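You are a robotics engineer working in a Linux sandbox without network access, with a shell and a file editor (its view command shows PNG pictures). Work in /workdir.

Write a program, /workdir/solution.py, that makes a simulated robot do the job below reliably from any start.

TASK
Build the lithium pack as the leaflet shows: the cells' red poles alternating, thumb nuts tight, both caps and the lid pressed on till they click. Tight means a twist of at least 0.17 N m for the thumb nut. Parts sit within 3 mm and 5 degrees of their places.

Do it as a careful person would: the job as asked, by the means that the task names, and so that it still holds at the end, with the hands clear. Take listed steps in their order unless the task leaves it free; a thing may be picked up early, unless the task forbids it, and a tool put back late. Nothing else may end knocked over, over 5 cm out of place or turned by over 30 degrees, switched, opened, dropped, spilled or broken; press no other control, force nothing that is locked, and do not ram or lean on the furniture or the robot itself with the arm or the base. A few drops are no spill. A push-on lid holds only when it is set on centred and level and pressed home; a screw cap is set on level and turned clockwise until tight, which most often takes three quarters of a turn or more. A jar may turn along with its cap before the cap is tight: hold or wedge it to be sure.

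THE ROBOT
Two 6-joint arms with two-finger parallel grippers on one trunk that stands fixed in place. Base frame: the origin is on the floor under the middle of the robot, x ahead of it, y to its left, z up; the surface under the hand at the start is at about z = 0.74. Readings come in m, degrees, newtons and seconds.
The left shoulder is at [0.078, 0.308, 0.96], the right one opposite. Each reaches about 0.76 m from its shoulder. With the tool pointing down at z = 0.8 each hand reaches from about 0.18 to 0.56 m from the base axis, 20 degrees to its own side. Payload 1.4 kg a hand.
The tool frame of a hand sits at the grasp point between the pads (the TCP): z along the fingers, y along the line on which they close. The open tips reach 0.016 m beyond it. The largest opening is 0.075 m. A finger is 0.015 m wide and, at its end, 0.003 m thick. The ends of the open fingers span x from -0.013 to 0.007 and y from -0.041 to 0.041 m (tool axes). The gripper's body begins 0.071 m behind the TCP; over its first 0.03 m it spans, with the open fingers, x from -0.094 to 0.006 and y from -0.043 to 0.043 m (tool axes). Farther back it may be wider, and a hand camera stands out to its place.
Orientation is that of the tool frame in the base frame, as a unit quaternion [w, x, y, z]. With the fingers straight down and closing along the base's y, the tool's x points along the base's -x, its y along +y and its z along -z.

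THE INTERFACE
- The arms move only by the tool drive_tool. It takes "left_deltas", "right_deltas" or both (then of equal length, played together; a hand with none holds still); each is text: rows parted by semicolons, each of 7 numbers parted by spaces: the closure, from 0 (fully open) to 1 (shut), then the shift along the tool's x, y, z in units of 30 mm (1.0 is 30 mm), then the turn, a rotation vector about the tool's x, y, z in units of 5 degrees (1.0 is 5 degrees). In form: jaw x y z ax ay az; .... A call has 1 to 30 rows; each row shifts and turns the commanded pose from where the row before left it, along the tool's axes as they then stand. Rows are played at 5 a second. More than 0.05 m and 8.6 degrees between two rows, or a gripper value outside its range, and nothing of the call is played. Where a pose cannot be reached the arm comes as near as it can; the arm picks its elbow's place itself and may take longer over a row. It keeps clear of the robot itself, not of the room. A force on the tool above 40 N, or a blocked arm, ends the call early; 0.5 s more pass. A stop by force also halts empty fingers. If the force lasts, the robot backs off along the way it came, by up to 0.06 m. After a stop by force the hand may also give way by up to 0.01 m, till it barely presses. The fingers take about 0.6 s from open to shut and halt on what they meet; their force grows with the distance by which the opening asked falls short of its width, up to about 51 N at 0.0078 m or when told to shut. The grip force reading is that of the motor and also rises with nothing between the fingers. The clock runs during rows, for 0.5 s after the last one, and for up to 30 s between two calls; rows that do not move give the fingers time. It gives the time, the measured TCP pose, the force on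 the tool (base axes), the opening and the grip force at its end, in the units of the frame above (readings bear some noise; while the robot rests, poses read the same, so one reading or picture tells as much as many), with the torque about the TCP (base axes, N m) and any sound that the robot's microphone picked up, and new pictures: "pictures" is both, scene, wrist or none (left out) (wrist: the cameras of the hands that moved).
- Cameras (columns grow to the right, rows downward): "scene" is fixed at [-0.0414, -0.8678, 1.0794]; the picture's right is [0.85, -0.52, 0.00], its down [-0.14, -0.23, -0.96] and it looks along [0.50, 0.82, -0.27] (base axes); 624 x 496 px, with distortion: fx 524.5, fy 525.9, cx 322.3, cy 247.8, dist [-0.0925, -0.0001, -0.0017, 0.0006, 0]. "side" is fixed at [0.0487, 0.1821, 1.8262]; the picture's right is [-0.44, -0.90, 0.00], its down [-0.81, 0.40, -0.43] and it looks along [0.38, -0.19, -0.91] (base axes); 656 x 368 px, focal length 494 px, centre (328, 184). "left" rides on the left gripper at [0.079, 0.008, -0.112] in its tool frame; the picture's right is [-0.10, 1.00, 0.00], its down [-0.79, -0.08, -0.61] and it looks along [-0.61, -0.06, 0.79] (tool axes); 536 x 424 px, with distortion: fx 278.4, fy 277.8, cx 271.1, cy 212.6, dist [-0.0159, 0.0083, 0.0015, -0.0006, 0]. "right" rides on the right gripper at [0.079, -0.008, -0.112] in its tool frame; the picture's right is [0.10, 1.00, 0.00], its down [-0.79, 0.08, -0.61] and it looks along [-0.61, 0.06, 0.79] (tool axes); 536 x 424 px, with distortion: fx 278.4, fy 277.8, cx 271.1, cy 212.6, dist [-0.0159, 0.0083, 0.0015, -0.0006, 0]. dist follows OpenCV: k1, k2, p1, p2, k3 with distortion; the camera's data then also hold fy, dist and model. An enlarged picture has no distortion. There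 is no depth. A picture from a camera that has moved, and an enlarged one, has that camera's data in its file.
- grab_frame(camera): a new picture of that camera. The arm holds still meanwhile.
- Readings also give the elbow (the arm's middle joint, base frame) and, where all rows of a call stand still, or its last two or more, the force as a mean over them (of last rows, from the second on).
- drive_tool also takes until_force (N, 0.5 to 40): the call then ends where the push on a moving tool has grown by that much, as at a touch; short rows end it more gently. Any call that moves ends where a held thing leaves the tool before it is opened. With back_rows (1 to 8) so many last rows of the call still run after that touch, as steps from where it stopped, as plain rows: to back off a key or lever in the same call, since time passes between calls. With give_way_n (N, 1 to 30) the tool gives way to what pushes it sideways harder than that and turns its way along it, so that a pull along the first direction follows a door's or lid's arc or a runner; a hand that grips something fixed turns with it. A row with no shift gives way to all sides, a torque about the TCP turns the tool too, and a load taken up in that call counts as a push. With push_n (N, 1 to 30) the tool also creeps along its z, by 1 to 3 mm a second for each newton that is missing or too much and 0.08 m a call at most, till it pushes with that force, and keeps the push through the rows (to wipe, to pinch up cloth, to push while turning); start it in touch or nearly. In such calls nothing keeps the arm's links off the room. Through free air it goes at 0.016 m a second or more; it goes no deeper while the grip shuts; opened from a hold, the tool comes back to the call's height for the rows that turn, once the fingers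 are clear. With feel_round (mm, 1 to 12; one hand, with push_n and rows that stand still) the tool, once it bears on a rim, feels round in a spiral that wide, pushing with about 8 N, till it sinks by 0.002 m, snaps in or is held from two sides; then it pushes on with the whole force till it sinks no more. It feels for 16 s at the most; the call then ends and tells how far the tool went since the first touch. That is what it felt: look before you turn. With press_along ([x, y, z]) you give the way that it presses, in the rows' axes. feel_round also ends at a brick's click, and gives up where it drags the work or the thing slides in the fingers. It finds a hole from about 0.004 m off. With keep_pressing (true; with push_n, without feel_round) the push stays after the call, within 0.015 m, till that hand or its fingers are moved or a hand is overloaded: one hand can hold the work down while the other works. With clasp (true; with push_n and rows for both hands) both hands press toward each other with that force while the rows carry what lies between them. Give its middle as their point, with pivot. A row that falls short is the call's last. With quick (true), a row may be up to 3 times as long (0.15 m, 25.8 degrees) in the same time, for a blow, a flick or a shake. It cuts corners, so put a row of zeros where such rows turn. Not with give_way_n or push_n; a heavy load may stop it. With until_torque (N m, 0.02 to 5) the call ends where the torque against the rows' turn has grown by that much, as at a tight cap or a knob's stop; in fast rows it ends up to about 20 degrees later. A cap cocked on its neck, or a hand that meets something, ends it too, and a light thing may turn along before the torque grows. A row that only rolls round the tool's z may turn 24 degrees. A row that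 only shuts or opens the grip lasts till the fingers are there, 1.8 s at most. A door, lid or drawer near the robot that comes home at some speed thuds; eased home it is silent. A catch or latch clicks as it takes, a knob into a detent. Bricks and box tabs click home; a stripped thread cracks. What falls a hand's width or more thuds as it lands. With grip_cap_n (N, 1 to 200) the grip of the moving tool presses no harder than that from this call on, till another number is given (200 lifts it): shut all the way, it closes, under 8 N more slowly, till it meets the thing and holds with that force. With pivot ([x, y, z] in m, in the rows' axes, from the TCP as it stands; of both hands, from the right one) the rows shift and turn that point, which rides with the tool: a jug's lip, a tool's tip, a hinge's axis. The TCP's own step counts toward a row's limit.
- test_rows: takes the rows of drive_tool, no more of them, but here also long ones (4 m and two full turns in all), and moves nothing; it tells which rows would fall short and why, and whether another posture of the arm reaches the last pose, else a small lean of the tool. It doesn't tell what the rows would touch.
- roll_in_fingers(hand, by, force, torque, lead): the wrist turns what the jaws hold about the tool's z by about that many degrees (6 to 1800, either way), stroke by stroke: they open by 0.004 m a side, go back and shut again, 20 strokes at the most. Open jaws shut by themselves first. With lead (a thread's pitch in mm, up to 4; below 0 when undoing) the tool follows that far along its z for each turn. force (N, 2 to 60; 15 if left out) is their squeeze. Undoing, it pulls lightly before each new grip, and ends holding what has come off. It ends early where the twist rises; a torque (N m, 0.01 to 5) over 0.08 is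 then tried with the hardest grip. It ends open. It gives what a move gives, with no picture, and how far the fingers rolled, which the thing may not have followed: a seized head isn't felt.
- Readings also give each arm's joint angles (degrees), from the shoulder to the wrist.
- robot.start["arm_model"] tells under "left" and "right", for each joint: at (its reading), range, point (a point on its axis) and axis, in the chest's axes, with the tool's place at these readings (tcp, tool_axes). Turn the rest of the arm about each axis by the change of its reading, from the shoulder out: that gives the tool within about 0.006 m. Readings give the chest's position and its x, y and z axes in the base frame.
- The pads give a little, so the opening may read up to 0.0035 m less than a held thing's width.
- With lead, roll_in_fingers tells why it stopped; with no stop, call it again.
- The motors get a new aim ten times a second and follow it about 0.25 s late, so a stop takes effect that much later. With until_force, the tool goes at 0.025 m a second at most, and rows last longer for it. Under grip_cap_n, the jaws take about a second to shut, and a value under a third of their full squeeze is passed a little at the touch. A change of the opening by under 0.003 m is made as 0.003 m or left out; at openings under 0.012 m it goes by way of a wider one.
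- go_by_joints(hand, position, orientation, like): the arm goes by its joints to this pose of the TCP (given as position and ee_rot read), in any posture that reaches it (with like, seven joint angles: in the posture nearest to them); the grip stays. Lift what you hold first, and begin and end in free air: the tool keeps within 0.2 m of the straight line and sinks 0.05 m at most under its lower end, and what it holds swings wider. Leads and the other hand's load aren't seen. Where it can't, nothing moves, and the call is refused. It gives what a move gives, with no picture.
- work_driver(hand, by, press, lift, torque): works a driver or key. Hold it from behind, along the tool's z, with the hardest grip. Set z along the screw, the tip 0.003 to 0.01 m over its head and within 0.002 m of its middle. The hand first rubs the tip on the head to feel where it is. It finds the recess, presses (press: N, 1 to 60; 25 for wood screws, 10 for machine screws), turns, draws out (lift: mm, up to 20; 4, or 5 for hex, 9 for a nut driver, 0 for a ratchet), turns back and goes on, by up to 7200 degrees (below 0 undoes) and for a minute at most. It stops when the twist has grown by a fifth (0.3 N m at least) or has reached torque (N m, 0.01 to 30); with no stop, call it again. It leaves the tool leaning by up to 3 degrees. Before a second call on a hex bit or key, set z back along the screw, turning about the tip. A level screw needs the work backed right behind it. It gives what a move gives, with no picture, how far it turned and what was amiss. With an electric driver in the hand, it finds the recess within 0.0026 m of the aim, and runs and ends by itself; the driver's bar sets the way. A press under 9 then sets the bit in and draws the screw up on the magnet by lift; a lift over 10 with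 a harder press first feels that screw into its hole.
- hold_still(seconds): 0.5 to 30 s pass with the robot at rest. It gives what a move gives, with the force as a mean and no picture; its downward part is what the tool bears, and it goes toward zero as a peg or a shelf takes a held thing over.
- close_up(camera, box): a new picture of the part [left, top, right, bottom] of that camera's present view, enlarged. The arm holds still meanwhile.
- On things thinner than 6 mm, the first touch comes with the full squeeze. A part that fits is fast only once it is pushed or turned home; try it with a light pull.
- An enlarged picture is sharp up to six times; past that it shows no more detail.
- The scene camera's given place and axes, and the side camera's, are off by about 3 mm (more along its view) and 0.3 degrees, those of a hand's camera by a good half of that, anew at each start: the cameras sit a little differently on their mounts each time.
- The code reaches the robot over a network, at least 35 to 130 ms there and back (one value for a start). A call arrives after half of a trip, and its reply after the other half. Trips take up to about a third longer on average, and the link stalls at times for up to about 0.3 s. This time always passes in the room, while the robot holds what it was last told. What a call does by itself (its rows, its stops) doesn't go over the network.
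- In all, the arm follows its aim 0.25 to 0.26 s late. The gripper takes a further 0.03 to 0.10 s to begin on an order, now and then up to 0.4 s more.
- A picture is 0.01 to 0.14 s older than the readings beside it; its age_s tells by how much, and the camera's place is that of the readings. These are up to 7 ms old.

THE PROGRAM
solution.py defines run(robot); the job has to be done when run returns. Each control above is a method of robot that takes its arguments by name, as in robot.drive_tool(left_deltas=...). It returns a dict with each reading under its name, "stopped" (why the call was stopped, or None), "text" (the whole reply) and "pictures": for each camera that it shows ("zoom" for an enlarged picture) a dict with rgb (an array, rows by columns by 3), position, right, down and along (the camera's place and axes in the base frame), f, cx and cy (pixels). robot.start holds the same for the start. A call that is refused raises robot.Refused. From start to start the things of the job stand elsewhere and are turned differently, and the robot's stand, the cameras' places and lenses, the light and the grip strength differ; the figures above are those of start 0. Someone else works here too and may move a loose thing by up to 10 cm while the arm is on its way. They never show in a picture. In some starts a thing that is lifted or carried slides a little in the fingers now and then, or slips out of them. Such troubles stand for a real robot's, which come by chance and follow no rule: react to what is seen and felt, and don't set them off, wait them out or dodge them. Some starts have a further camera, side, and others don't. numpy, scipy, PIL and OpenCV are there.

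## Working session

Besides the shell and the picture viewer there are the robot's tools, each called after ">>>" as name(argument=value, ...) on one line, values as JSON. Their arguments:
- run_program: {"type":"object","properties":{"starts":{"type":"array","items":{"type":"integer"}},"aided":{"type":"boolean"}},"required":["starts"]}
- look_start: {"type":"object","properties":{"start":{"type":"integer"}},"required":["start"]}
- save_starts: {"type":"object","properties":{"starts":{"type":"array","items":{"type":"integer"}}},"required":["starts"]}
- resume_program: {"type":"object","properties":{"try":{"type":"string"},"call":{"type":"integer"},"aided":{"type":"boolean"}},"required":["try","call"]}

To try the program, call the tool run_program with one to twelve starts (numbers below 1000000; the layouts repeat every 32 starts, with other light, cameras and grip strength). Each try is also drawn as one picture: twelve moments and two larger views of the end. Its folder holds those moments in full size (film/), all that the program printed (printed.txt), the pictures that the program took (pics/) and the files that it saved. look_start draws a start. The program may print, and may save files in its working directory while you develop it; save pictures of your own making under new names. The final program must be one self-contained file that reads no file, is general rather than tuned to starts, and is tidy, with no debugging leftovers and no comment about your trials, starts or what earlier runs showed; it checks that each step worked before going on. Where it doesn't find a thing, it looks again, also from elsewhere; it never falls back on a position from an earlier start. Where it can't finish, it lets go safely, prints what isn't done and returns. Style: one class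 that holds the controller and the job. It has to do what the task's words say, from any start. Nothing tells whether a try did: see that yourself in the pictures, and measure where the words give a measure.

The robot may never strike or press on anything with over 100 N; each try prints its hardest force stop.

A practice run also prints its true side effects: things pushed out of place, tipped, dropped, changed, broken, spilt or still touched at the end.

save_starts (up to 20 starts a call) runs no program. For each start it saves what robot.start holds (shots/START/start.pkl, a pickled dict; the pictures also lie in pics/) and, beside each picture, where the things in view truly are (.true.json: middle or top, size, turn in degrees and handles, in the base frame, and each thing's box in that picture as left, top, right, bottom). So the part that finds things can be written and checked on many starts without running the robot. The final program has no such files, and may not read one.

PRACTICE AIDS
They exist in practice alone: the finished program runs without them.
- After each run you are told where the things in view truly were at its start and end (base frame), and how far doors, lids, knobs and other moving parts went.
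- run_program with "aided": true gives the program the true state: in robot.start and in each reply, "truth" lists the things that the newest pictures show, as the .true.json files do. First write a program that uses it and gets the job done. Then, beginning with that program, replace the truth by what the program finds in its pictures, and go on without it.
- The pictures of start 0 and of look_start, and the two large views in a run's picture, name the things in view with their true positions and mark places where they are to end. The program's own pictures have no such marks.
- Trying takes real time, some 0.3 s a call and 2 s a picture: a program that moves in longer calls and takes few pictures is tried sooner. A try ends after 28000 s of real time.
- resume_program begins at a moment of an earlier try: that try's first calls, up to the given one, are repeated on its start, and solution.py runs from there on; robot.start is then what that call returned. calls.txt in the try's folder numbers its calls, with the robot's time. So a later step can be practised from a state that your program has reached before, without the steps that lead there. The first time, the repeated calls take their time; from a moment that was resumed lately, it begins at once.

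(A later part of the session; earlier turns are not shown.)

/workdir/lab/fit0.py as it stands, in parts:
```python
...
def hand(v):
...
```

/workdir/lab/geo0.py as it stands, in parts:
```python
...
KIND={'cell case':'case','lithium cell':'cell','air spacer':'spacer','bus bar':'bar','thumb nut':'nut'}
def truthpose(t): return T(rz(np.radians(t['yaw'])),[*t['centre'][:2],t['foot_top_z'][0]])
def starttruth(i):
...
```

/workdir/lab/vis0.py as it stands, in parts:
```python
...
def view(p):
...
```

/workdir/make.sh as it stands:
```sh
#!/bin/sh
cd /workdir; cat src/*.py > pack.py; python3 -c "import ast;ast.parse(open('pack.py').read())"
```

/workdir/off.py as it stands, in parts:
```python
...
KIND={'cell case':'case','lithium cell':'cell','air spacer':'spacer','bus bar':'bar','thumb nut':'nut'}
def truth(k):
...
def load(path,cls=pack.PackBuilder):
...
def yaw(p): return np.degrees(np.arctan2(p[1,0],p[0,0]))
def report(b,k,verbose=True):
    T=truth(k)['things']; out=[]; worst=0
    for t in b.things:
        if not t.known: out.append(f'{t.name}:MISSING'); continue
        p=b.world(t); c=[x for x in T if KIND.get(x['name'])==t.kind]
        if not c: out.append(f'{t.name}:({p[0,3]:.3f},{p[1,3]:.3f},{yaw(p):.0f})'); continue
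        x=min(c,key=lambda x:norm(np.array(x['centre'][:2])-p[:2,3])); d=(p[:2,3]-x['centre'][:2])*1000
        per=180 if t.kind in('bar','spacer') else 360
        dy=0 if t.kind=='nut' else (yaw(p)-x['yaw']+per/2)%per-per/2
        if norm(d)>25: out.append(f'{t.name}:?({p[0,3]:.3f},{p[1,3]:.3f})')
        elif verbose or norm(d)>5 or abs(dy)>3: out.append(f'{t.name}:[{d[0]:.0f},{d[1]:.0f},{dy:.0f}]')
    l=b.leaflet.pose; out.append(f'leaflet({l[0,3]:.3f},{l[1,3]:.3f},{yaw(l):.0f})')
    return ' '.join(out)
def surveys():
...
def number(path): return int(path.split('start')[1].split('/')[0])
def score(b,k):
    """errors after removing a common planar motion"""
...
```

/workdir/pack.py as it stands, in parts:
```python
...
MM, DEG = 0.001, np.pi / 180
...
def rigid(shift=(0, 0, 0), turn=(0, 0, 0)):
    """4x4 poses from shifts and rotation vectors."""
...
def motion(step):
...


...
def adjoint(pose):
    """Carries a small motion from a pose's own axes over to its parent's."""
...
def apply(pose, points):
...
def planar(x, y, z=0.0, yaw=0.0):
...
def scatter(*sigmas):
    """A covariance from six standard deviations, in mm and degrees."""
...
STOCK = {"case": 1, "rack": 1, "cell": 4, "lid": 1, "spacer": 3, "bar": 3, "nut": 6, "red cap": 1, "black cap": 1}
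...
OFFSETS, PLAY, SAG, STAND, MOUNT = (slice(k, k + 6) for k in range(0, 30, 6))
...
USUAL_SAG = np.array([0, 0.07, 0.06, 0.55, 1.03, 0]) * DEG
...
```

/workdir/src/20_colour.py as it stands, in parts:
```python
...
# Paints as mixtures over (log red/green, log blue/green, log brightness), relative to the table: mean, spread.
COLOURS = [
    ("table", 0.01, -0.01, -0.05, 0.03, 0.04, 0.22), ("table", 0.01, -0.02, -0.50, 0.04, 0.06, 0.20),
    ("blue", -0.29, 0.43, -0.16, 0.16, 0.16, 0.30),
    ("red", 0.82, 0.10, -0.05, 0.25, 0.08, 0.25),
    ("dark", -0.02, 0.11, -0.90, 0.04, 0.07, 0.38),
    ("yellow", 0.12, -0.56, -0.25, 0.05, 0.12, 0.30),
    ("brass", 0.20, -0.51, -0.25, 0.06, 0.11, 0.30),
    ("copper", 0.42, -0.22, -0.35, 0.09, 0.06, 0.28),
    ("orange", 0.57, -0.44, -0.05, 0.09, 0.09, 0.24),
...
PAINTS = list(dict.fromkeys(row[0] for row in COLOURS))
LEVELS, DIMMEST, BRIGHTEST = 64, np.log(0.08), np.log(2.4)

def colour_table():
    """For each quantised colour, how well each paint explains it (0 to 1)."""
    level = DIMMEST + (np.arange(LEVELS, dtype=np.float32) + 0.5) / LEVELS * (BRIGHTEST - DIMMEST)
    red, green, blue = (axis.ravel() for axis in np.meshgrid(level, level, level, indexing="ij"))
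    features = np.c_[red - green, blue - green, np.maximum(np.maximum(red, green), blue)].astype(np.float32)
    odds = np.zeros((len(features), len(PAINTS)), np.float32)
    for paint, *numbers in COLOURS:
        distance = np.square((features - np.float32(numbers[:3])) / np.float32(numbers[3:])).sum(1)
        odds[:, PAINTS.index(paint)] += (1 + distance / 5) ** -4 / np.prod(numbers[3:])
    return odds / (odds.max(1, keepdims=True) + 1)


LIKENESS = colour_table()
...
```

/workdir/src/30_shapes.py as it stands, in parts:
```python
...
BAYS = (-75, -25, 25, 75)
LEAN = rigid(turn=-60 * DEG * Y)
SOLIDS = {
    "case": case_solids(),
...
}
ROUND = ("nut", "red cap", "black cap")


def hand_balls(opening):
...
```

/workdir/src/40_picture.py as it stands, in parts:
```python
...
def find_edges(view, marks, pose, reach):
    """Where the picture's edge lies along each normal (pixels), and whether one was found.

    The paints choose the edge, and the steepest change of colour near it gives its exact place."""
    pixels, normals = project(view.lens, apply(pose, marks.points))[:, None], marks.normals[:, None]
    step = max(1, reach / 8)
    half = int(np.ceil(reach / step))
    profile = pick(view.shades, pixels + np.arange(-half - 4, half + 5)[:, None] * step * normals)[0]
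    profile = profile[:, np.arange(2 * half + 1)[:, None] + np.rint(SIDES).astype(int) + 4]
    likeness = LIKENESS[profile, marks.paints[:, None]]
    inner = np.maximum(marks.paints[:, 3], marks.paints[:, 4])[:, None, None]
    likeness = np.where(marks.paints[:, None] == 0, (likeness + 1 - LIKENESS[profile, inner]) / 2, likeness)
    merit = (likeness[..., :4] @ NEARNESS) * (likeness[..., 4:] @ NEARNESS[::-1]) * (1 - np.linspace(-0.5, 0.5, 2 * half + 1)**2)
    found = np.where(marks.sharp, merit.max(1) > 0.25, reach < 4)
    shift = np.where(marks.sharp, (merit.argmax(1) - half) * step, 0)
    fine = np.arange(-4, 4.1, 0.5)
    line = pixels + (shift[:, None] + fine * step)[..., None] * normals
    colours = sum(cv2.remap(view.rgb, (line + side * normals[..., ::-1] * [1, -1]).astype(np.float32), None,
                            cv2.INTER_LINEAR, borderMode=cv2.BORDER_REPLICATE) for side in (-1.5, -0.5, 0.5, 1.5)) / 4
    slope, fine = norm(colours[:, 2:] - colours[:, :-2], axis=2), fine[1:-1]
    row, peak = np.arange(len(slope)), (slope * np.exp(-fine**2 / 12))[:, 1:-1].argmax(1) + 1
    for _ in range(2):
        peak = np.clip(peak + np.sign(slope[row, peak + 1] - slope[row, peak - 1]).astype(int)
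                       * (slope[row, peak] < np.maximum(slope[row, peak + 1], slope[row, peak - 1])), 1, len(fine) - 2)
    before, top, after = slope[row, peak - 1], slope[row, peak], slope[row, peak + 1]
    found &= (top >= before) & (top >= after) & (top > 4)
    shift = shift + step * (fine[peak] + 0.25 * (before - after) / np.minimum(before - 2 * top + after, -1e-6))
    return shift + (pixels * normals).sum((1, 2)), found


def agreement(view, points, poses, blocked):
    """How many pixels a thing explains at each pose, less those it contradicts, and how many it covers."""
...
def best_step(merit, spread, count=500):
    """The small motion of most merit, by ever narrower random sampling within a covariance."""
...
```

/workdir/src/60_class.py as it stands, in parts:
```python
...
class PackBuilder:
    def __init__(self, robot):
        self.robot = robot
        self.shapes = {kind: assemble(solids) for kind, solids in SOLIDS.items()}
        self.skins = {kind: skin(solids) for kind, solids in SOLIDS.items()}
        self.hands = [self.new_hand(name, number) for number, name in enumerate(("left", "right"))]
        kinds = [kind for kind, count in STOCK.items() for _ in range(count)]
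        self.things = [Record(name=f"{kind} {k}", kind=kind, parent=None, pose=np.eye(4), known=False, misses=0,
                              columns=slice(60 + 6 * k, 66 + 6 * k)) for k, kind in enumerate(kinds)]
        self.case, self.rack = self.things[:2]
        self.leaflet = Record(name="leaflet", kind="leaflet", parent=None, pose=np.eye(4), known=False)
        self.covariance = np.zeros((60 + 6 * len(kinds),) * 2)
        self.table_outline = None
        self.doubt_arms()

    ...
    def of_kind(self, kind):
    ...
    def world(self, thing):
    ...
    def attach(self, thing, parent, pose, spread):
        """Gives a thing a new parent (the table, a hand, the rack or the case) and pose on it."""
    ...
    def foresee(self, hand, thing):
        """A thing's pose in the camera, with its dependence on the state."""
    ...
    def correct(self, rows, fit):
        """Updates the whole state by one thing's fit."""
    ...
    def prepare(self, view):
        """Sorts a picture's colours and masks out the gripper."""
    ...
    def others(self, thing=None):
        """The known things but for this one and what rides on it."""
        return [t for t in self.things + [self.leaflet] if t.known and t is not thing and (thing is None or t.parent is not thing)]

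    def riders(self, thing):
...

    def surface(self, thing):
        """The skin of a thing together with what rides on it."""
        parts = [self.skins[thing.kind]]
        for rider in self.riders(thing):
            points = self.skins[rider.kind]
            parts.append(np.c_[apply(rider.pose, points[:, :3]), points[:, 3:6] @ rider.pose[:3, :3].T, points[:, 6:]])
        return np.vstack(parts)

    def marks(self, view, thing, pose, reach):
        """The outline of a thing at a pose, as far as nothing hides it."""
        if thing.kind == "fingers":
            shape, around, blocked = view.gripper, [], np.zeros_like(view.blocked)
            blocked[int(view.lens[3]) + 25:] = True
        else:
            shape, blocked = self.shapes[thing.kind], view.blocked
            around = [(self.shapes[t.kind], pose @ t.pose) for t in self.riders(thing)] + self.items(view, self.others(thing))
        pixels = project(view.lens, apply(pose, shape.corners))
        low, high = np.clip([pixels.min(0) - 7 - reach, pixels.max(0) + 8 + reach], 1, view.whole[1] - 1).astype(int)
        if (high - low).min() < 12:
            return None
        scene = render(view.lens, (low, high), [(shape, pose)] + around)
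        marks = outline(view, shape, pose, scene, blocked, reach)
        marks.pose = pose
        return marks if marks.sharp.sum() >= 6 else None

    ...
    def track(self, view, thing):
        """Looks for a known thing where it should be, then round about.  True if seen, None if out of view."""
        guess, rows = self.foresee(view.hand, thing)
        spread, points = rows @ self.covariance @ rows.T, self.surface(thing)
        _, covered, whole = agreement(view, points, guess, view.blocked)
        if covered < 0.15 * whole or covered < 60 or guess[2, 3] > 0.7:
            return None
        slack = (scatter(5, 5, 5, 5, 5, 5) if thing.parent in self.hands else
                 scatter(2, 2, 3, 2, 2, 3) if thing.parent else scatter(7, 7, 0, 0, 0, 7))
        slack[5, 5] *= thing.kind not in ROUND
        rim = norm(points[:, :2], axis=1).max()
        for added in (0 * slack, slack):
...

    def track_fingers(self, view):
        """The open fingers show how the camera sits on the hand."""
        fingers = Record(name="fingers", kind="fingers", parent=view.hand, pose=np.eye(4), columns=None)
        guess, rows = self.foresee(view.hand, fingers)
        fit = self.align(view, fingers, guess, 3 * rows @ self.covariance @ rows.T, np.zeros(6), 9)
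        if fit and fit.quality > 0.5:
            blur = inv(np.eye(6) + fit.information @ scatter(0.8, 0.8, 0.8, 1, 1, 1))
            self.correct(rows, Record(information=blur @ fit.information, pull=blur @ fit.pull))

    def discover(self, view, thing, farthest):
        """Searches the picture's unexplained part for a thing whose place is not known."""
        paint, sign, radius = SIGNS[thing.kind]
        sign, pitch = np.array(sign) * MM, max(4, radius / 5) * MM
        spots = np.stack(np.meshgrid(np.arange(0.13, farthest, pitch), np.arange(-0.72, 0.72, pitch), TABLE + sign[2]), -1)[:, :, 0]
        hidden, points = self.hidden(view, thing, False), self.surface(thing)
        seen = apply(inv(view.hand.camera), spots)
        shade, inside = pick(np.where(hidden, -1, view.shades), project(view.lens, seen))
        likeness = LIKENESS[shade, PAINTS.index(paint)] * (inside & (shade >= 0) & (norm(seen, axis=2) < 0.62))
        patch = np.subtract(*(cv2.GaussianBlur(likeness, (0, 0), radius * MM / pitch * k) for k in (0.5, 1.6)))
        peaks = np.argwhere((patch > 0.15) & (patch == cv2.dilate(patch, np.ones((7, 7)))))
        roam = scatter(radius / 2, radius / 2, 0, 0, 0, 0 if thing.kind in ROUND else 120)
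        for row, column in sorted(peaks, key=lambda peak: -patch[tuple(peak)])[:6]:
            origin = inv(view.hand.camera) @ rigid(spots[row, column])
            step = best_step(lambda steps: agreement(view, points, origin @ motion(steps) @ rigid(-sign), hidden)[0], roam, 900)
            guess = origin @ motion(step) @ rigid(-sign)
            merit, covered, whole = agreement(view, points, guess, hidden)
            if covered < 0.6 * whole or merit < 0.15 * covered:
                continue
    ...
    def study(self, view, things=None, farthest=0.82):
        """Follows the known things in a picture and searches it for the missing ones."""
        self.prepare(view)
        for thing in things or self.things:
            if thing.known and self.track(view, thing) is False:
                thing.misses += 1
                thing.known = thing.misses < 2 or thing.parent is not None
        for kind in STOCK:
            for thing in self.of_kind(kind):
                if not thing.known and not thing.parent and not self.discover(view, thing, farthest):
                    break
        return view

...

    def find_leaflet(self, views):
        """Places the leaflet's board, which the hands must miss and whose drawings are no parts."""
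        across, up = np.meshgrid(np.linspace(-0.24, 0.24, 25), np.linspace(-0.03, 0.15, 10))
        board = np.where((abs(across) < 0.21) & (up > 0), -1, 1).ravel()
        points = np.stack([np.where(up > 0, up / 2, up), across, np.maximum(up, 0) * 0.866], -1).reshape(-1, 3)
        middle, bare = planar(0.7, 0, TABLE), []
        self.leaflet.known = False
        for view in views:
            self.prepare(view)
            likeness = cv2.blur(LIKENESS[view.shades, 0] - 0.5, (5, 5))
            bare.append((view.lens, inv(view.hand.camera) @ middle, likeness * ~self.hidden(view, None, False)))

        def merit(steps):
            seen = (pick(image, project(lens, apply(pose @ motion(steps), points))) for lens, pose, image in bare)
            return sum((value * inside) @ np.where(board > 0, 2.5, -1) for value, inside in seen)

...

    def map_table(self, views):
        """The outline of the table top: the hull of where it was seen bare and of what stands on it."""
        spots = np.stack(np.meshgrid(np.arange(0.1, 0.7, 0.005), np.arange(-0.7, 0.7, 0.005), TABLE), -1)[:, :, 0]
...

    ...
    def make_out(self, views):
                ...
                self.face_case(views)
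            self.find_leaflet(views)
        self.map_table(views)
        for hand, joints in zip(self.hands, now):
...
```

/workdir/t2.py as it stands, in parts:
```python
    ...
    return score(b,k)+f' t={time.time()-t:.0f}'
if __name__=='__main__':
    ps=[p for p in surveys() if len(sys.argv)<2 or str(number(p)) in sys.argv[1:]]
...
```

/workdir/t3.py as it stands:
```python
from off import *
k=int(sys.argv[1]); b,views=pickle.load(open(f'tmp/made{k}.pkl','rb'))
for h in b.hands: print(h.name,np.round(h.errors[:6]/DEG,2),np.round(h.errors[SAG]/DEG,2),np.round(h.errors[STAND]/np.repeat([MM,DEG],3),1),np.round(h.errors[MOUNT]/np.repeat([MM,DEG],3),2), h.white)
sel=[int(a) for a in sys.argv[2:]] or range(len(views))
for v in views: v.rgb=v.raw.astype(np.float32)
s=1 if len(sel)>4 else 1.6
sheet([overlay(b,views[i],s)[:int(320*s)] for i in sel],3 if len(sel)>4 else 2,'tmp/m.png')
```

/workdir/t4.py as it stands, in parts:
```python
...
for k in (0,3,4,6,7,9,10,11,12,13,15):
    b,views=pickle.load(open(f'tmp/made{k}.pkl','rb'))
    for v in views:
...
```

```bash
cd /workdir && python3 - <<'EOF'
import re
p='src/20_colour.py'; s=open(p).read()
a=s.index('COLOURS = ['); b=s.index('LEVELS, DIMMEST')
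s=s[:a]+'''COLOURS = {
    "table": [(0.00, 0.00, 0.00, 0.022, 0.03, 0.19), (0.04, -0.04, -0.32, 0.025, 0.035, 0.23)],
    "blue": [(-0.18, 0.37, -0.17, 0.06, 0.06, 0.26), (-0.37, 0.53, -0.19, 0.08, 0.07, 0.26)],
    "red": [(0.60, 0.13, -0.02, 0.17, 0.05, 0.18), (0.99, 0.12, -0.07, 0.12, 0.05, 0.18), (0.70, 0.00, -0.53, 0.16, 0.05, 0.2)],
    "dark": [(0.02, 0.01, -1.25, 0.03, 0.05, 0.26), (-0.02, 0.12, -0.86, 0.03, 0.045, 0.27)],
    "yellow": [(0.17, -0.55, -0.29, 0.05, 0.08, 0.23), (0.15, -0.38, -0.35, 0.035, 0.07, 0.23), (0.03, -0.31, 0.05, 0.035, 0.08, 0.19)],
    "brown": [(0.36, -0.20, -0.28, 0.06, 0.035, 0.27), (0.47, -0.25, -0.54, 0.06, 0.04, 0.2), (0.20, -0.16, -0.25, 0.04, 0.045, 0.3)],
    "orange": [(0.62, -0.47, -0.19, 0.05, 0.06, 0.28), (0.53, -0.39, 0.04, 0.05, 0.07, 0.18)],
    "white": [(-0.04, 0.10, 0.25, 0.022, 0.03, 0.17), (0.00, 0.09, -0.12, 0.03, 0.03, 0.22)],
    "green": [(-0.18, 0.02, -0.61, 0.05, 0.06, 0.28), (-0.59, 0.02, -0.41, 0.14, 0.04, 0.2), (-0.44, -0.04, -0.81, 0.15, 0.04, 0.18)],
}
PAINTS = list(COLOURS)
'''+s[b:]
s=s.replace('''    for paint, *numbers in COLOURS:
        distance = np.square((features - np.float32(numbers[:3])) / np.float32(numbers[3:])).sum(1)
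        odds[:, PAINTS.index(paint)] += (1 + distance / 5) ** -4 / np.prod(numbers[3:])
''','''    for k, paint in enumerate(PAINTS):
        for mean, spread in np.float32(COLOURS[paint]).reshape(-1, 2, 3):
            odds[:, k] += (1 + np.square((features - mean) / spread).sum(1) / 5) ** -4 / spread.prod()
''')
open(p,'w').write(s)

p='src/30_shapes.py'; s=open(p).read()
s=s.replace('"brass"','"yellow"').replace('"copper"','"brown"').replace('"wood"','"brown"')
s=s.replace('LEAN = rigid(turn=-60 * DEG * Y)\n','')
s=re.sub(r'    "leaflet": .*\n','',s)
open(p,'w').write(s)

p='src/40_picture.py'; s=open(p).read()
s=s.replace('(top > 4)','(top > np.where(marks.sharp, 9, 4))')
open(p,'w').write(s)

p='src/60_class.py'; s=open(p).read()
s=s.replace('''        self.leaflet = Record(name="leaflet", kind="leaflet", parent=None, pose=np.eye(4), known=False)\n''','')
s=s.replace('self.things + [self.leaflet]','self.things')
a=s.index('    def find_leaflet'); b=s.index('    def map_table')
s=s[:a]+s[b:]
s=s.replace('            self.find_leaflet(views)\n','')
# surface: any list of things in one thing's frame
a=s.index('    def surface'); b=s.index('    def marks')
s=s[:a]+'''    def surface(self, thing, company):
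        """The skin of a thing together with that of others, in its axes."""
        parts = [self.skins[thing.kind]]
        for other in company:
            points, pose = self.skins[other.kind], inv(self.world(thing)) @ self.world(other)
            parts.append(np.c_[apply(pose, points[:, :3]), points[:, 3:6] @ pose[:3, :3].T, points[:, 6:]])
        return np.vstack(parts)

'''+s[b:]
s=s.replace('self.surface(thing)','self.surface(thing, self.riders(thing))')
s=s.replace('''    def track_fingers''','''    def register(self, view):
        """Where the camera's place is in doubt, finds it roughly by all that stands on the table."""
        sights = [(agreement(view, self.skins[t.kind], self.foresee(view.hand, t)[0], view.blocked)[1], t)
                  for t in self.others() if t.parent not in self.hands]
        sights = [t for covered, t in sorted(sights, key=lambda sight: -sight[0]) if covered > 50]
        if len(sights) > 1:
            guess, rows = self.foresee(view.hand, sights[0])
            spread, points = rows @ self.covariance @ rows.T, self.surface(sights[0], sights[1:])
            if np.trace(spread[:3, :3]) > (5 * MM)**2:
                step = best_step(lambda steps: agreement(view, points, guess @ motion(steps), view.blocked)[0], 2 * spread, 700)
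                information = inv(scatter(4, 4, 4, 1.5, 1.5, 1.5))
                self.correct(rows, Record(information=information, pull=information @ step))

    def track_fingers''')
s=s.replace('''        likeness = LIKENESS[shade, PAINTS.index(paint)] * (inside & (shade >= 0) & (norm(seen, axis=2) < 0.62))
        patch = np.subtract(*(cv2.GaussianBlur(likeness, (0, 0), radius * MM / pitch * k) for k in (0.5, 1.6)))
''','''        likeness = LIKENESS[shade] * (inside & (shade >= 0) & (norm(seen, axis=2) < 0.62))[..., None]
        near, around = (cv2.GaussianBlur(likeness, (0, 0), radius * MM / pitch * k) for k in (0.5, 1.6))
        patch = (near - around)[..., PAINTS.index(paint)]
        if thing.kind in SMALL:
            patch *= around[..., 0] > 0.35 * around.sum(2)
''')
s=s.replace('''        for thing in things or self.things:
            if thing.known and''','''        self.register(view)
        for thing in things or self.things[::-1]:
            if thing.known and''')
open(p,'w').write(s)
p='src/30_shapes.py'; s=open(p).read()
s=s.replace('ROUND = ("nut", "red cap", "black cap")\n','ROUND = ("nut", "red cap", "black cap")\nSMALL = ROUND + ("bar",)\n')
open(p,'w').write(s)
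s=open('off.py').read()
s=s.replace("    l=b.leaflet.pose; out.append(f'leaflet({l[0,3]:.3f},{l[1,3]:.3f},{yaw(l):.0f})')\n",'')
open('off.py','w').write(s)
EOF
./make.sh && python3 t2.py
```

```text
0: n=16 bias(8,14,3.2) rms 0.6 l(0.59,-0.30) nut?(0.73,-0.29) r(0.49,-0.39) b(0.32,-0.47) t=9
1: n=16 bias(6,3,0.6) rms 0.6 l(0.40,-0.29) nut?(0.30,-0.45) r(0.40,-0.05) b(0.15,0.44) t=8
2: n=16 bias(-11,-1,-0.0) rms 0.7 l(0.70,-0.29) nut?(0.54,-0.11) r(0.39,-0.35) b(0.37,-0.42) t=8
3: n=16 bias(-4,-3,0.1) rms 1.2 l(0.60,-0.35) nut?(0.66,-0.01) r(0.31,-0.32) b(0.30,-0.21) t=6
4: n=16 bias(-2,2,0.1) rms 0.4 l(0.53,-0.25) nut?(0.48,0.02) r(0.31,-0.26) b(0.37,-0.40) t=6
5: n=16 bias(-4,-5,-0.7) rms 1.1 l(0.62,-0.49) nut?(0.44,-0.20) r(0.49,-0.47) b(0.48,-0.43) t=10
6: n=16 bias(-4,8,1.4) rms 0.6 l(0.39,-0.12) nut?(0.28,0.03) r(0.64,-0.15) b(0.41,-0.29) t=6
7: n=16 bias(10,3,0.6) rms 0.8 l(0.56,-0.34) nut?(0.45,-0.14) r(0.32,-0.47) b(0.50,-0.19) t=7
8: n=16 bias(0,8,0.7) rms 0.9 l(0.69,-0.34) nut?(0.57,-0.23) r(0.39,-0.02) b(0.40,-0.12) t=7
9: n=15 bias(-13,16,0.3) rms 13.3 case?(0.13,-0.11) l(0.50,-0.25) NO:nut 18 r(0.23,-0.12) b(0.37,-0.22) cell 4[6mm,0deg] spacer 7[49mm,0deg] spacer 8[6mm,0deg] spacer 9[7mm,0deg] t=7
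10: n=15 bias(-23,-5,-1.5) rms 0.5 l(0.44,-0.35) nut?(0.27,-0.47) nut?(0.18,-0.47) r(0.36,-0.17) b(0.22,-0.30) t=7
11: n=16 bias(1,-4,0.1) rms 0.7 l(0.53,-0.54) nut?(0.53,-0.39) r(0.35,-0.35) b(0.19,-0.48) t=8
12: n=15 bias(-14,18,0.2) rms 0.4 case?(0.13,-0.10) l(0.64,-0.28) nut?(0.35,-0.13) r(0.21,-0.03) b(0.40,-0.10) t=8
13: n=16 bias(-4,-4,-0.4) rms 0.8 l(0.61,-0.43) nut?(0.42,-0.20) r(0.28,-0.50) b(0.42,-0.48) t=7
14: n=13 bias(-7,-10,0.0) rms 3.4 NO:case 0 NO:cell 2 NO:cell 5 l(0.63,-0.36) nut?(0.42,-0.51) r(0.45,-0.46) b(0.31,-0.35) spacer 7[7mm,-0deg] spacer 9[6mm,0deg] t=12
15: n=16 bias(-6,2,0.6) rms 0.9 l(0.73,-0.33) nut?(0.41,-0.23) r(0.36,-0.32) b(0.33,-0.37) t=8
```

```bash
cd /workdir && python3 t3.py 14
```

```text
left [-0.4  -0.36  0.15  4.5  -1.2   0.26] [0.   0.03 0.07 0.88 1.04 0.  ] [16.9 -7.  -8.6  0.4 -1.3 -0. ] [-1.31 -0.44  2.29 -0.35 -0.38  0.04] [213. 196. 178.]
right [ 0.4   0.55  0.36 -0.05 -0.93  1.31] [0.   0.07 0.06 0.6  1.03 0.  ] [-3.  -8.6 -0.7  0.1 -1.4  0.2] [-1.27  1.72 -2.18  0.13  0.03 -0.03] [198. 182. 157.]
```

View /workdir/tmp/m.png

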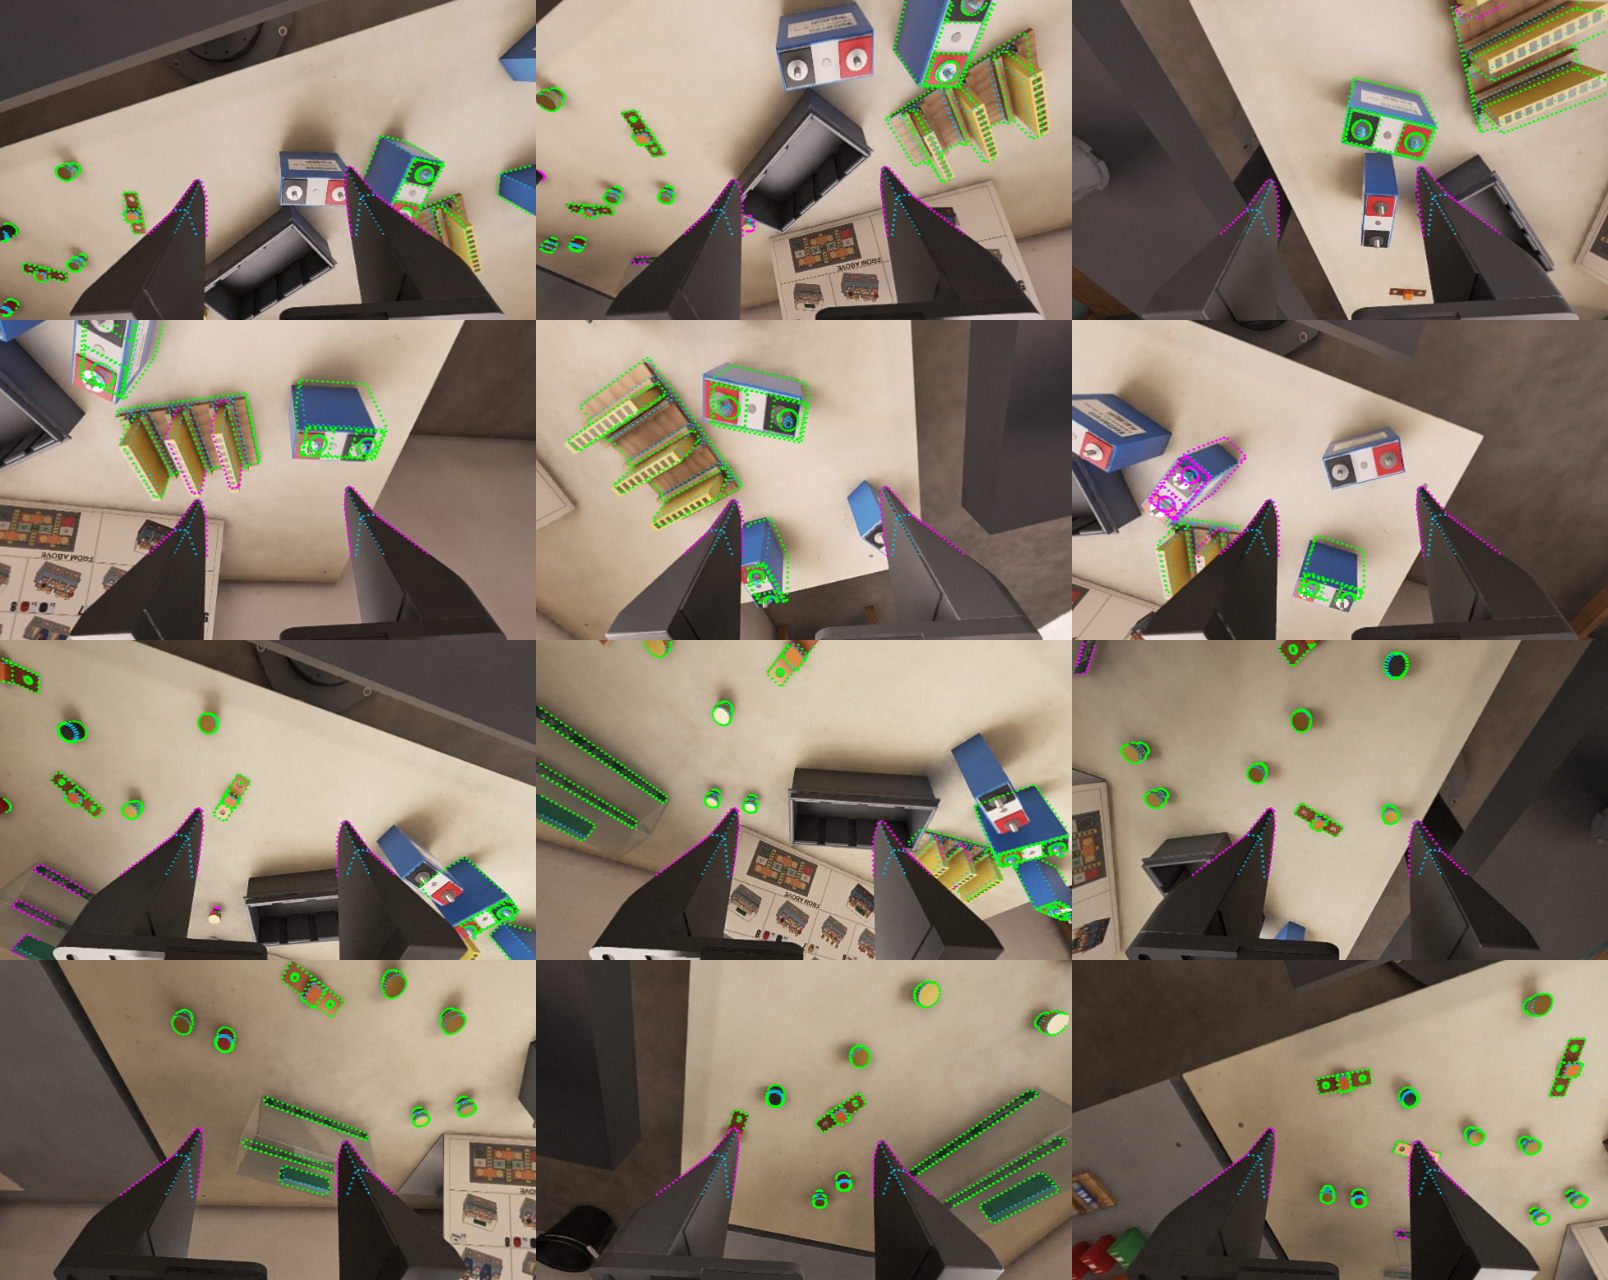

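```bash
cd /workdir && cat > t7.py <<'EOF'
from off import *
k=int(sys.argv[1]); kinds=sys.argv[2].split(',')
path=[p for p in surveys() if number(p)==k][-1]
class B(pack.PackBuilder):
    mode=''
    def align(s,view,thing,guess,spread,step,reach):
        f=super().align(view,thing,guess,spread,step,reach)
        if thing.kind in kinds:
            w=view.hand.camera@(f.pose if f else guess)
            print(' ',view.n,s.mode,thing.name,np.round(w[:3,3],3),round(yaw(w)),'reach %.0f'%reach,f and (f.count,round(f.quality,2)))
        return f
    def discover(s,view,thing,far):
        s.mode='disc'; r=super().discover(view,thing,far); s.mode='track'; return r
    def doubt_arms(s):
        print('PASS'); super().doubt_arms()
b,views=load(path,B)
for n,v in enumerate(views): v.n=n
b.make_out(views); print(score(b,k))
EOF
python3 t7.py 14 case,cell | cut -c1-90 | head -75
```

```text
PASS
PASS
  0 disc case 0 [0.478 0.019 0.747] -64 reach 9 (np.int64(157), np.float64(0.4))
  0 disc case 0 [ 0.136 -0.095  0.74 ] -113 reach 9 (np.int64(92), np.float64(0.03))
  0 disc case 0 [ 0.155 -0.05   0.723] 90 reach 9 (np.int64(272), np.float64(0.44))
  0 disc case 0 [0.48  0.019 0.743] -64 reach 9 (np.int64(160), np.float64(0.45))
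  0 disc cell 2 [0.372 0.225 0.736] 62 reach 9 (np.int64(168), np.float64(0.59))
  1 disc case 0 [0.47  0.026 0.739] 116 reach 9 (np.int64(183), np.float64(0.49))
  1 disc case 0 [0.47  0.026 0.739] -64 reach 9 (np.int64(257), np.float64(0.35))
  1 disc cell 2 [0.335 0.13  0.739] 163 reach 9 (np.int64(287), np.float64(0.69))
  1 disc cell 3 [0.364 0.233 0.74 ] 62 reach 9 (np.int64(225), np.float64(0.74))
  2 track cell 3 [0.365 0.237 0.739] 63 reach 8 (np.int64(285), np.float64(0.72))
  2 track cell 2 [0.334 0.131 0.74 ] 163 reach 3 (np.int64(224), np.float64(0.53))
  2 disc case 0 [0.074 0.286 0.742] 90 reach 9 (np.int64(313), np.float64(0.12))
  2 disc case 0 [0.074 0.307 0.742] 90 reach 9 (np.int64(297), np.float64(0.13))
  3 track cell 3 [0.363 0.228 0.741] 63 reach 6 (np.int64(184), np.float64(0.36))
  3 track cell 3 [0.365 0.228 0.741] 63 reach 9 (np.int64(211), np.float64(0.67))
  3 disc cell 4 [0.435 0.432 0.74 ] 2 reach 9 (np.int64(267), np.float64(0.78))
  4 track cell 4 [0.433 0.434 0.741] 1 reach 3 (np.int64(127), np.float64(0.66))
  4 track cell 3 [0.361 0.228 0.74 ] 63 reach 3 (np.int64(280), np.float64(0.71))
  4 disc case 0 [0.084 0.366 0.74 ] 91 reach 9 (np.int64(253), np.float64(0.31))
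  4 disc case 0 [0.084 0.367 0.74 ] 91 reach 9 (np.int64(260), np.float64(0.33))
  5 track cell 4 [0.444 0.426 0.742] 2 reach 2 (np.int64(143), np.float64(0.67))
  5 track cell 3 [0.368 0.223 0.74 ] 62 reach 2 (np.int64(247), np.float64(0.12))
  5 track cell 3 [0.373 0.218 0.741] 63 reach 9 (np.int64(243), np.float64(0.45))
  5 track cell 2 [0.333 0.131 0.74 ] 163 reach 4 (np.int64(186), np.float64(0.06))
  5 track cell 2 [0.345 0.115 0.741] 163 reach 9 (np.int64(158), np.float64(0.8))
  6 track cell 4 [0.431 0.429 0.737] 1 reach 5 (np.int64(26), np.float64(0.88))
  6 track cell 3 [0.36  0.229 0.74 ] 63 reach 3 (np.int64(167), np.float64(0.66))
  6 track cell 2 [0.339 0.123 0.74 ] 162 reach 3 (np.int64(147), np.float64(0.26))
  6 track cell 2 [0.334 0.126 0.74 ] 157 reach 9 (np.int64(157), np.float64(0.45))
  7 track cell 4 [0.438 0.425 0.738] 0 reach 3 (np.int64(95), np.float64(0.62))
  7 track cell 3 [0.36  0.228 0.74 ] 62 reach 2 (np.int64(192), np.float64(0.63))
  7 track cell 2 [0.339 0.124 0.739] 162 reach 3 (np.int64(229), np.float64(0.15))
  7 track cell 2 [0.329 0.127 0.739] 163 reach 9 (np.int64(210), np.float64(0.63))
  7 disc case 0 [0.465 0.022 0.74 ] -65 reach 9 (np.int64(262), np.float64(0.34))
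  7 disc case 0 [0.465 0.022 0.74 ] -65 reach 9 (np.int64(265), np.float64(0.35))
  8 disc case 0 [ 0.071 -0.26   0.74 ] 90 reach 9 (np.int64(271), np.float64(0.09))
  8 disc case 0 [ 0.071 -0.343  0.741] 90 reach 9 (np.int64(264), np.float64(0.15))
  9 disc case 0 [ 0.462 -0.68   0.74 ] -180 reach 9 (np.int64(279), np.float64(0.19))
  10 disc case 0 [ 0.091 -0.432  0.74 ] 101 reach 9 (np.int64(272), np.float64(0.02))
  10 disc case 0 [ 0.106 -0.389  0.74 ] 123 reach 9 (np.int64(316), np.float64(0.03))
  11 disc case 0 [ 0.133 -0.615  0.74 ] 90 reach 9 (np.int64(109), np.float64(0.28))
  11 disc case 0 [ 0.133 -0.534  0.74 ] -90 reach 9 (np.int64(173), np.float64(0.2))
  11 disc case 0 [ 0.237 -0.682  0.74 ] -180 reach 9 (np.int64(243), np.float64(0.14))
  11 disc case 0 [ 0.197 -0.682  0.74 ] -180 reach 9 (np.int64(330), np.float64(0.08))
PASS
  0 track cell 4 [0.434 0.433 0.743] 0 reach 9 (np.int64(20), np.float64(1.0))
  0 track cell 3 [0.359 0.23  0.739] 61 reach 9 (np.int64(167), np.float64(0.6))
  0 track cell 2 [0.328 0.128 0.74 ] 163 reach 9 (np.int64(198), np.float64(0.64))
  0 disc case 0 [0.462 0.022 0.74 ] -65 reach 9 (np.int64(143), np.float64(0.45))
  0 disc case 0 [ 0.112 -0.133  0.74 ] 108 reach 9 (np.int64(144), np.float64(0.08))
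  0 disc case 0 [0.462 0.022 0.74 ] -65 reach 9 (np.int64(139), np.float64(0.42))
  1 track cell 3 [0.356 0.23  0.74 ] 62 reach 3 (np.int64(229), np.float64(0.72))
  1 track cell 2 [0.326 0.128 0.74 ] 163 reach 3 (np.int64(285), np.float64(0.68))
  1 disc case 0 [0.462 0.023 0.74 ] -64 reach 9 (np.int64(256), np.float64(0.36))
  1 disc case 0 [0.461 0.023 0.74 ] -64 reach 9 (np.int64(248), np.float64(0.34))
  2 track cell 3 [0.355 0.23  0.74 ] 63 reach 3 (np.int64(281), np.float64(0.72))
  2 track cell 2 [0.326 0.128 0.74 ] 163 reach 2 (np.int64(228), np.float64(0.53))
  2 disc case 0 [0.066 0.243 0.741] 90 reach 9 (np.int64(307), np.float64(0.09))
  2 disc case 0 [0.066 0.313 0.742] 90 reach 9 (np.int64(290), np.float64(0.13))
  3 track cell 4 [0.43  0.431 0.74 ] 0 reach 4 (np.int64(265), np.float64(0.17))
  3 track cell 4 [0.435 0.43  0.741] 2 reach 9 (np.int64(261), np.float64(0.8))
  3 track cell 3 [0.352 0.229 0.741] 63 reach 4 (np.int64(179), np.float64(0.32))
  3 track cell 3 [0.362 0.224 0.741] 63 reach 9 (np.int64(208), np.float64(0.67))
  4 track cell 4 [0.431 0.432 0.741] 1 reach 2 (np.int64(129), np.float64(0.63))
  4 track cell 3 [0.36  0.227 0.74 ] 63 reach 3 (np.int64(281), np.float64(0.7))
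  4 disc case 0 [0.086 0.352 0.74 ] 90 reach 9 (np.int64(244), np.float64(0.13))
  4 disc case 0 [0.085 0.368 0.74 ] 91 reach 9 (np.int64(259), np.float64(0.34))
  5 track cell 4 [0.444 0.428 0.742] 2 reach 2 (np.int64(153), np.float64(0.67))
  5 track cell 3 [0.363 0.225 0.74 ] 63 reach 2 (np.int64(244), np.float64(0.11))
  5 track cell 3 [0.372 0.22  0.741] 63 reach 9 (np.int64(251), np.float64(0.45))
  5 track cell 2 [0.326 0.129 0.739] 163 reach 3 (np.int64(167), np.float64(0.04))
  5 track cell 2 [0.344 0.116 0.741] 163 reach 9 (np.int64(156), np.float64(0.83))
  6 track cell 4 [0.435 0.43  0.74 ] 2 reach 4 (np.int64(46), np.float64(0.15))
```

```bash
cd /workdir && cat > t8.py <<'EOF'
# per-view camera poses from true part positions (each view free)
from off import *
from multiprocessing import Pool
def one(path):
    k=number(path); b,views=load(path); old,_=pickle.load(open(f'tmp/made{k}.pkl','rb'))
    for h,o in zip(b.hands,old.hands): h.white=o.white
    pool={kind:b.of_kind(kind) for kind in STOCK}
    for x in truth(k)['things']:
        kind=KIND[x['name']]; t=pool[kind].pop(0)
        b.attach(t,None,planar(*x['centre'][:2],x['foot_top_z'][0] if kind!='spacer' else 0.748,x['yaw']*DEG),scatter(.3,.3,.2,.1,.1,.3))
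    out=[]
    for n,v in enumerate(views):
        h=v.hand
        for rep in range(2):
            h.errors[6:]=0; h.errors[SAG]=USUAL_SAG
            if rep==0: h.errors[OFFSETS]=h.errors[OFFSETS]*(n%6>0); h.errors[STAND]=getattr(h,'keep',np.zeros(6))
            else: h.errors[:]=saved
            b.covariance[h.columns]=0; b.covariance[:,h.columns]=0
            sig=np.zeros(30); sig[OFFSETS]=np.array([1,1,1,3.5,1.5,3])*DEG*(1,0.5)[rep]; sig[STAND]=np.r_[np.array([12,8,8])*MM,np.zeros(3)]*(1,.5)[rep]
            b.covariance[h.columns,h.columns]=np.diag(sig**2)
            b.prepare(v); v.seen=[]
            if rep==0: b.register(v)
            b.loosen_=b.loosen; b.loosen=lambda *a:None
            for t in sorted(b.others(),key=lambda t:['cell','bar','nut','spacer','case'].index(t.kind)): b.track(v,t)
            del b.loosen
            saved=h.errors.copy()
        h.keep=h.errors[STAND].copy()
        rows=adjoint(inv(h.camera))@h.jacobian
        out.append(dict(k=k,n=n,joints=v.joints,camera=h.camera,cov=rows@b.covariance@rows.T,seen=len(v.seen),mount=h.mount,base=h.base))
    return out
if __name__=='__main__':
    with Pool(2) as pool: R=sum(pool.map(one,surveys()),[])
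    pickle.dump(R,open('tmp/cams.pkl','wb'))
    for k in range(16): print(k,[r['seen'] for r in R if r['k']==k])
EOF
python3 t8.py
```

```text
0 [10, 11, 8, 3, 6, 7, 11, 12, 6, 3, 5, 5]
1 [11, 10, 7, 4, 5, 6, 8, 8, 9, 2, 4, 6]
2 [8, 13, 7, 8, 6, 7, 9, 10, 5, 3, 4, 6]
3 [8, 11, 5, 9, 6, 5, 6, 10, 6, 5, 6, 6]
4 [13, 8, 7, 4, 6, 7, 11, 6, 9, 0, 2, 3]
5 [11, 12, 4, 4, 4, 3, 9, 11, 8, 5, 5, 7]
6 [11, 12, 7, 10, 8, 5, 6, 11, 5, 2, 3, 3]
7 [11, 13, 7, 4, 5, 6, 10, 9, 7, 4, 6, 8]
8 [9, 15, 4, 6, 3, 4, 10, 11, 7, 5, 4, 5]
9 [11, 11, 6, 8, 6, 6, 10, 9, 8, 4, 3, 6]
10 [12, 8, 8, 4, 5, 7, 11, 8, 7, 0, 3, 6]
11 [10, 8, 7, 3, 4, 5, 10, 9, 5, 3, 5, 7]
12 [12, 10, 6, 4, 6, 4, 10, 6, 5, 2, 5, 6]
13 [7, 12, 6, 5, 5, 4, 9, 8, 6, 5, 5, 8]
14 [8, 11, 4, 6, 6, 4, 10, 11, 8, 5, 5, 8]
15 [8, 15, 8, 5, 7, 4, 8, 12, 4, 7, 3, 5]
```

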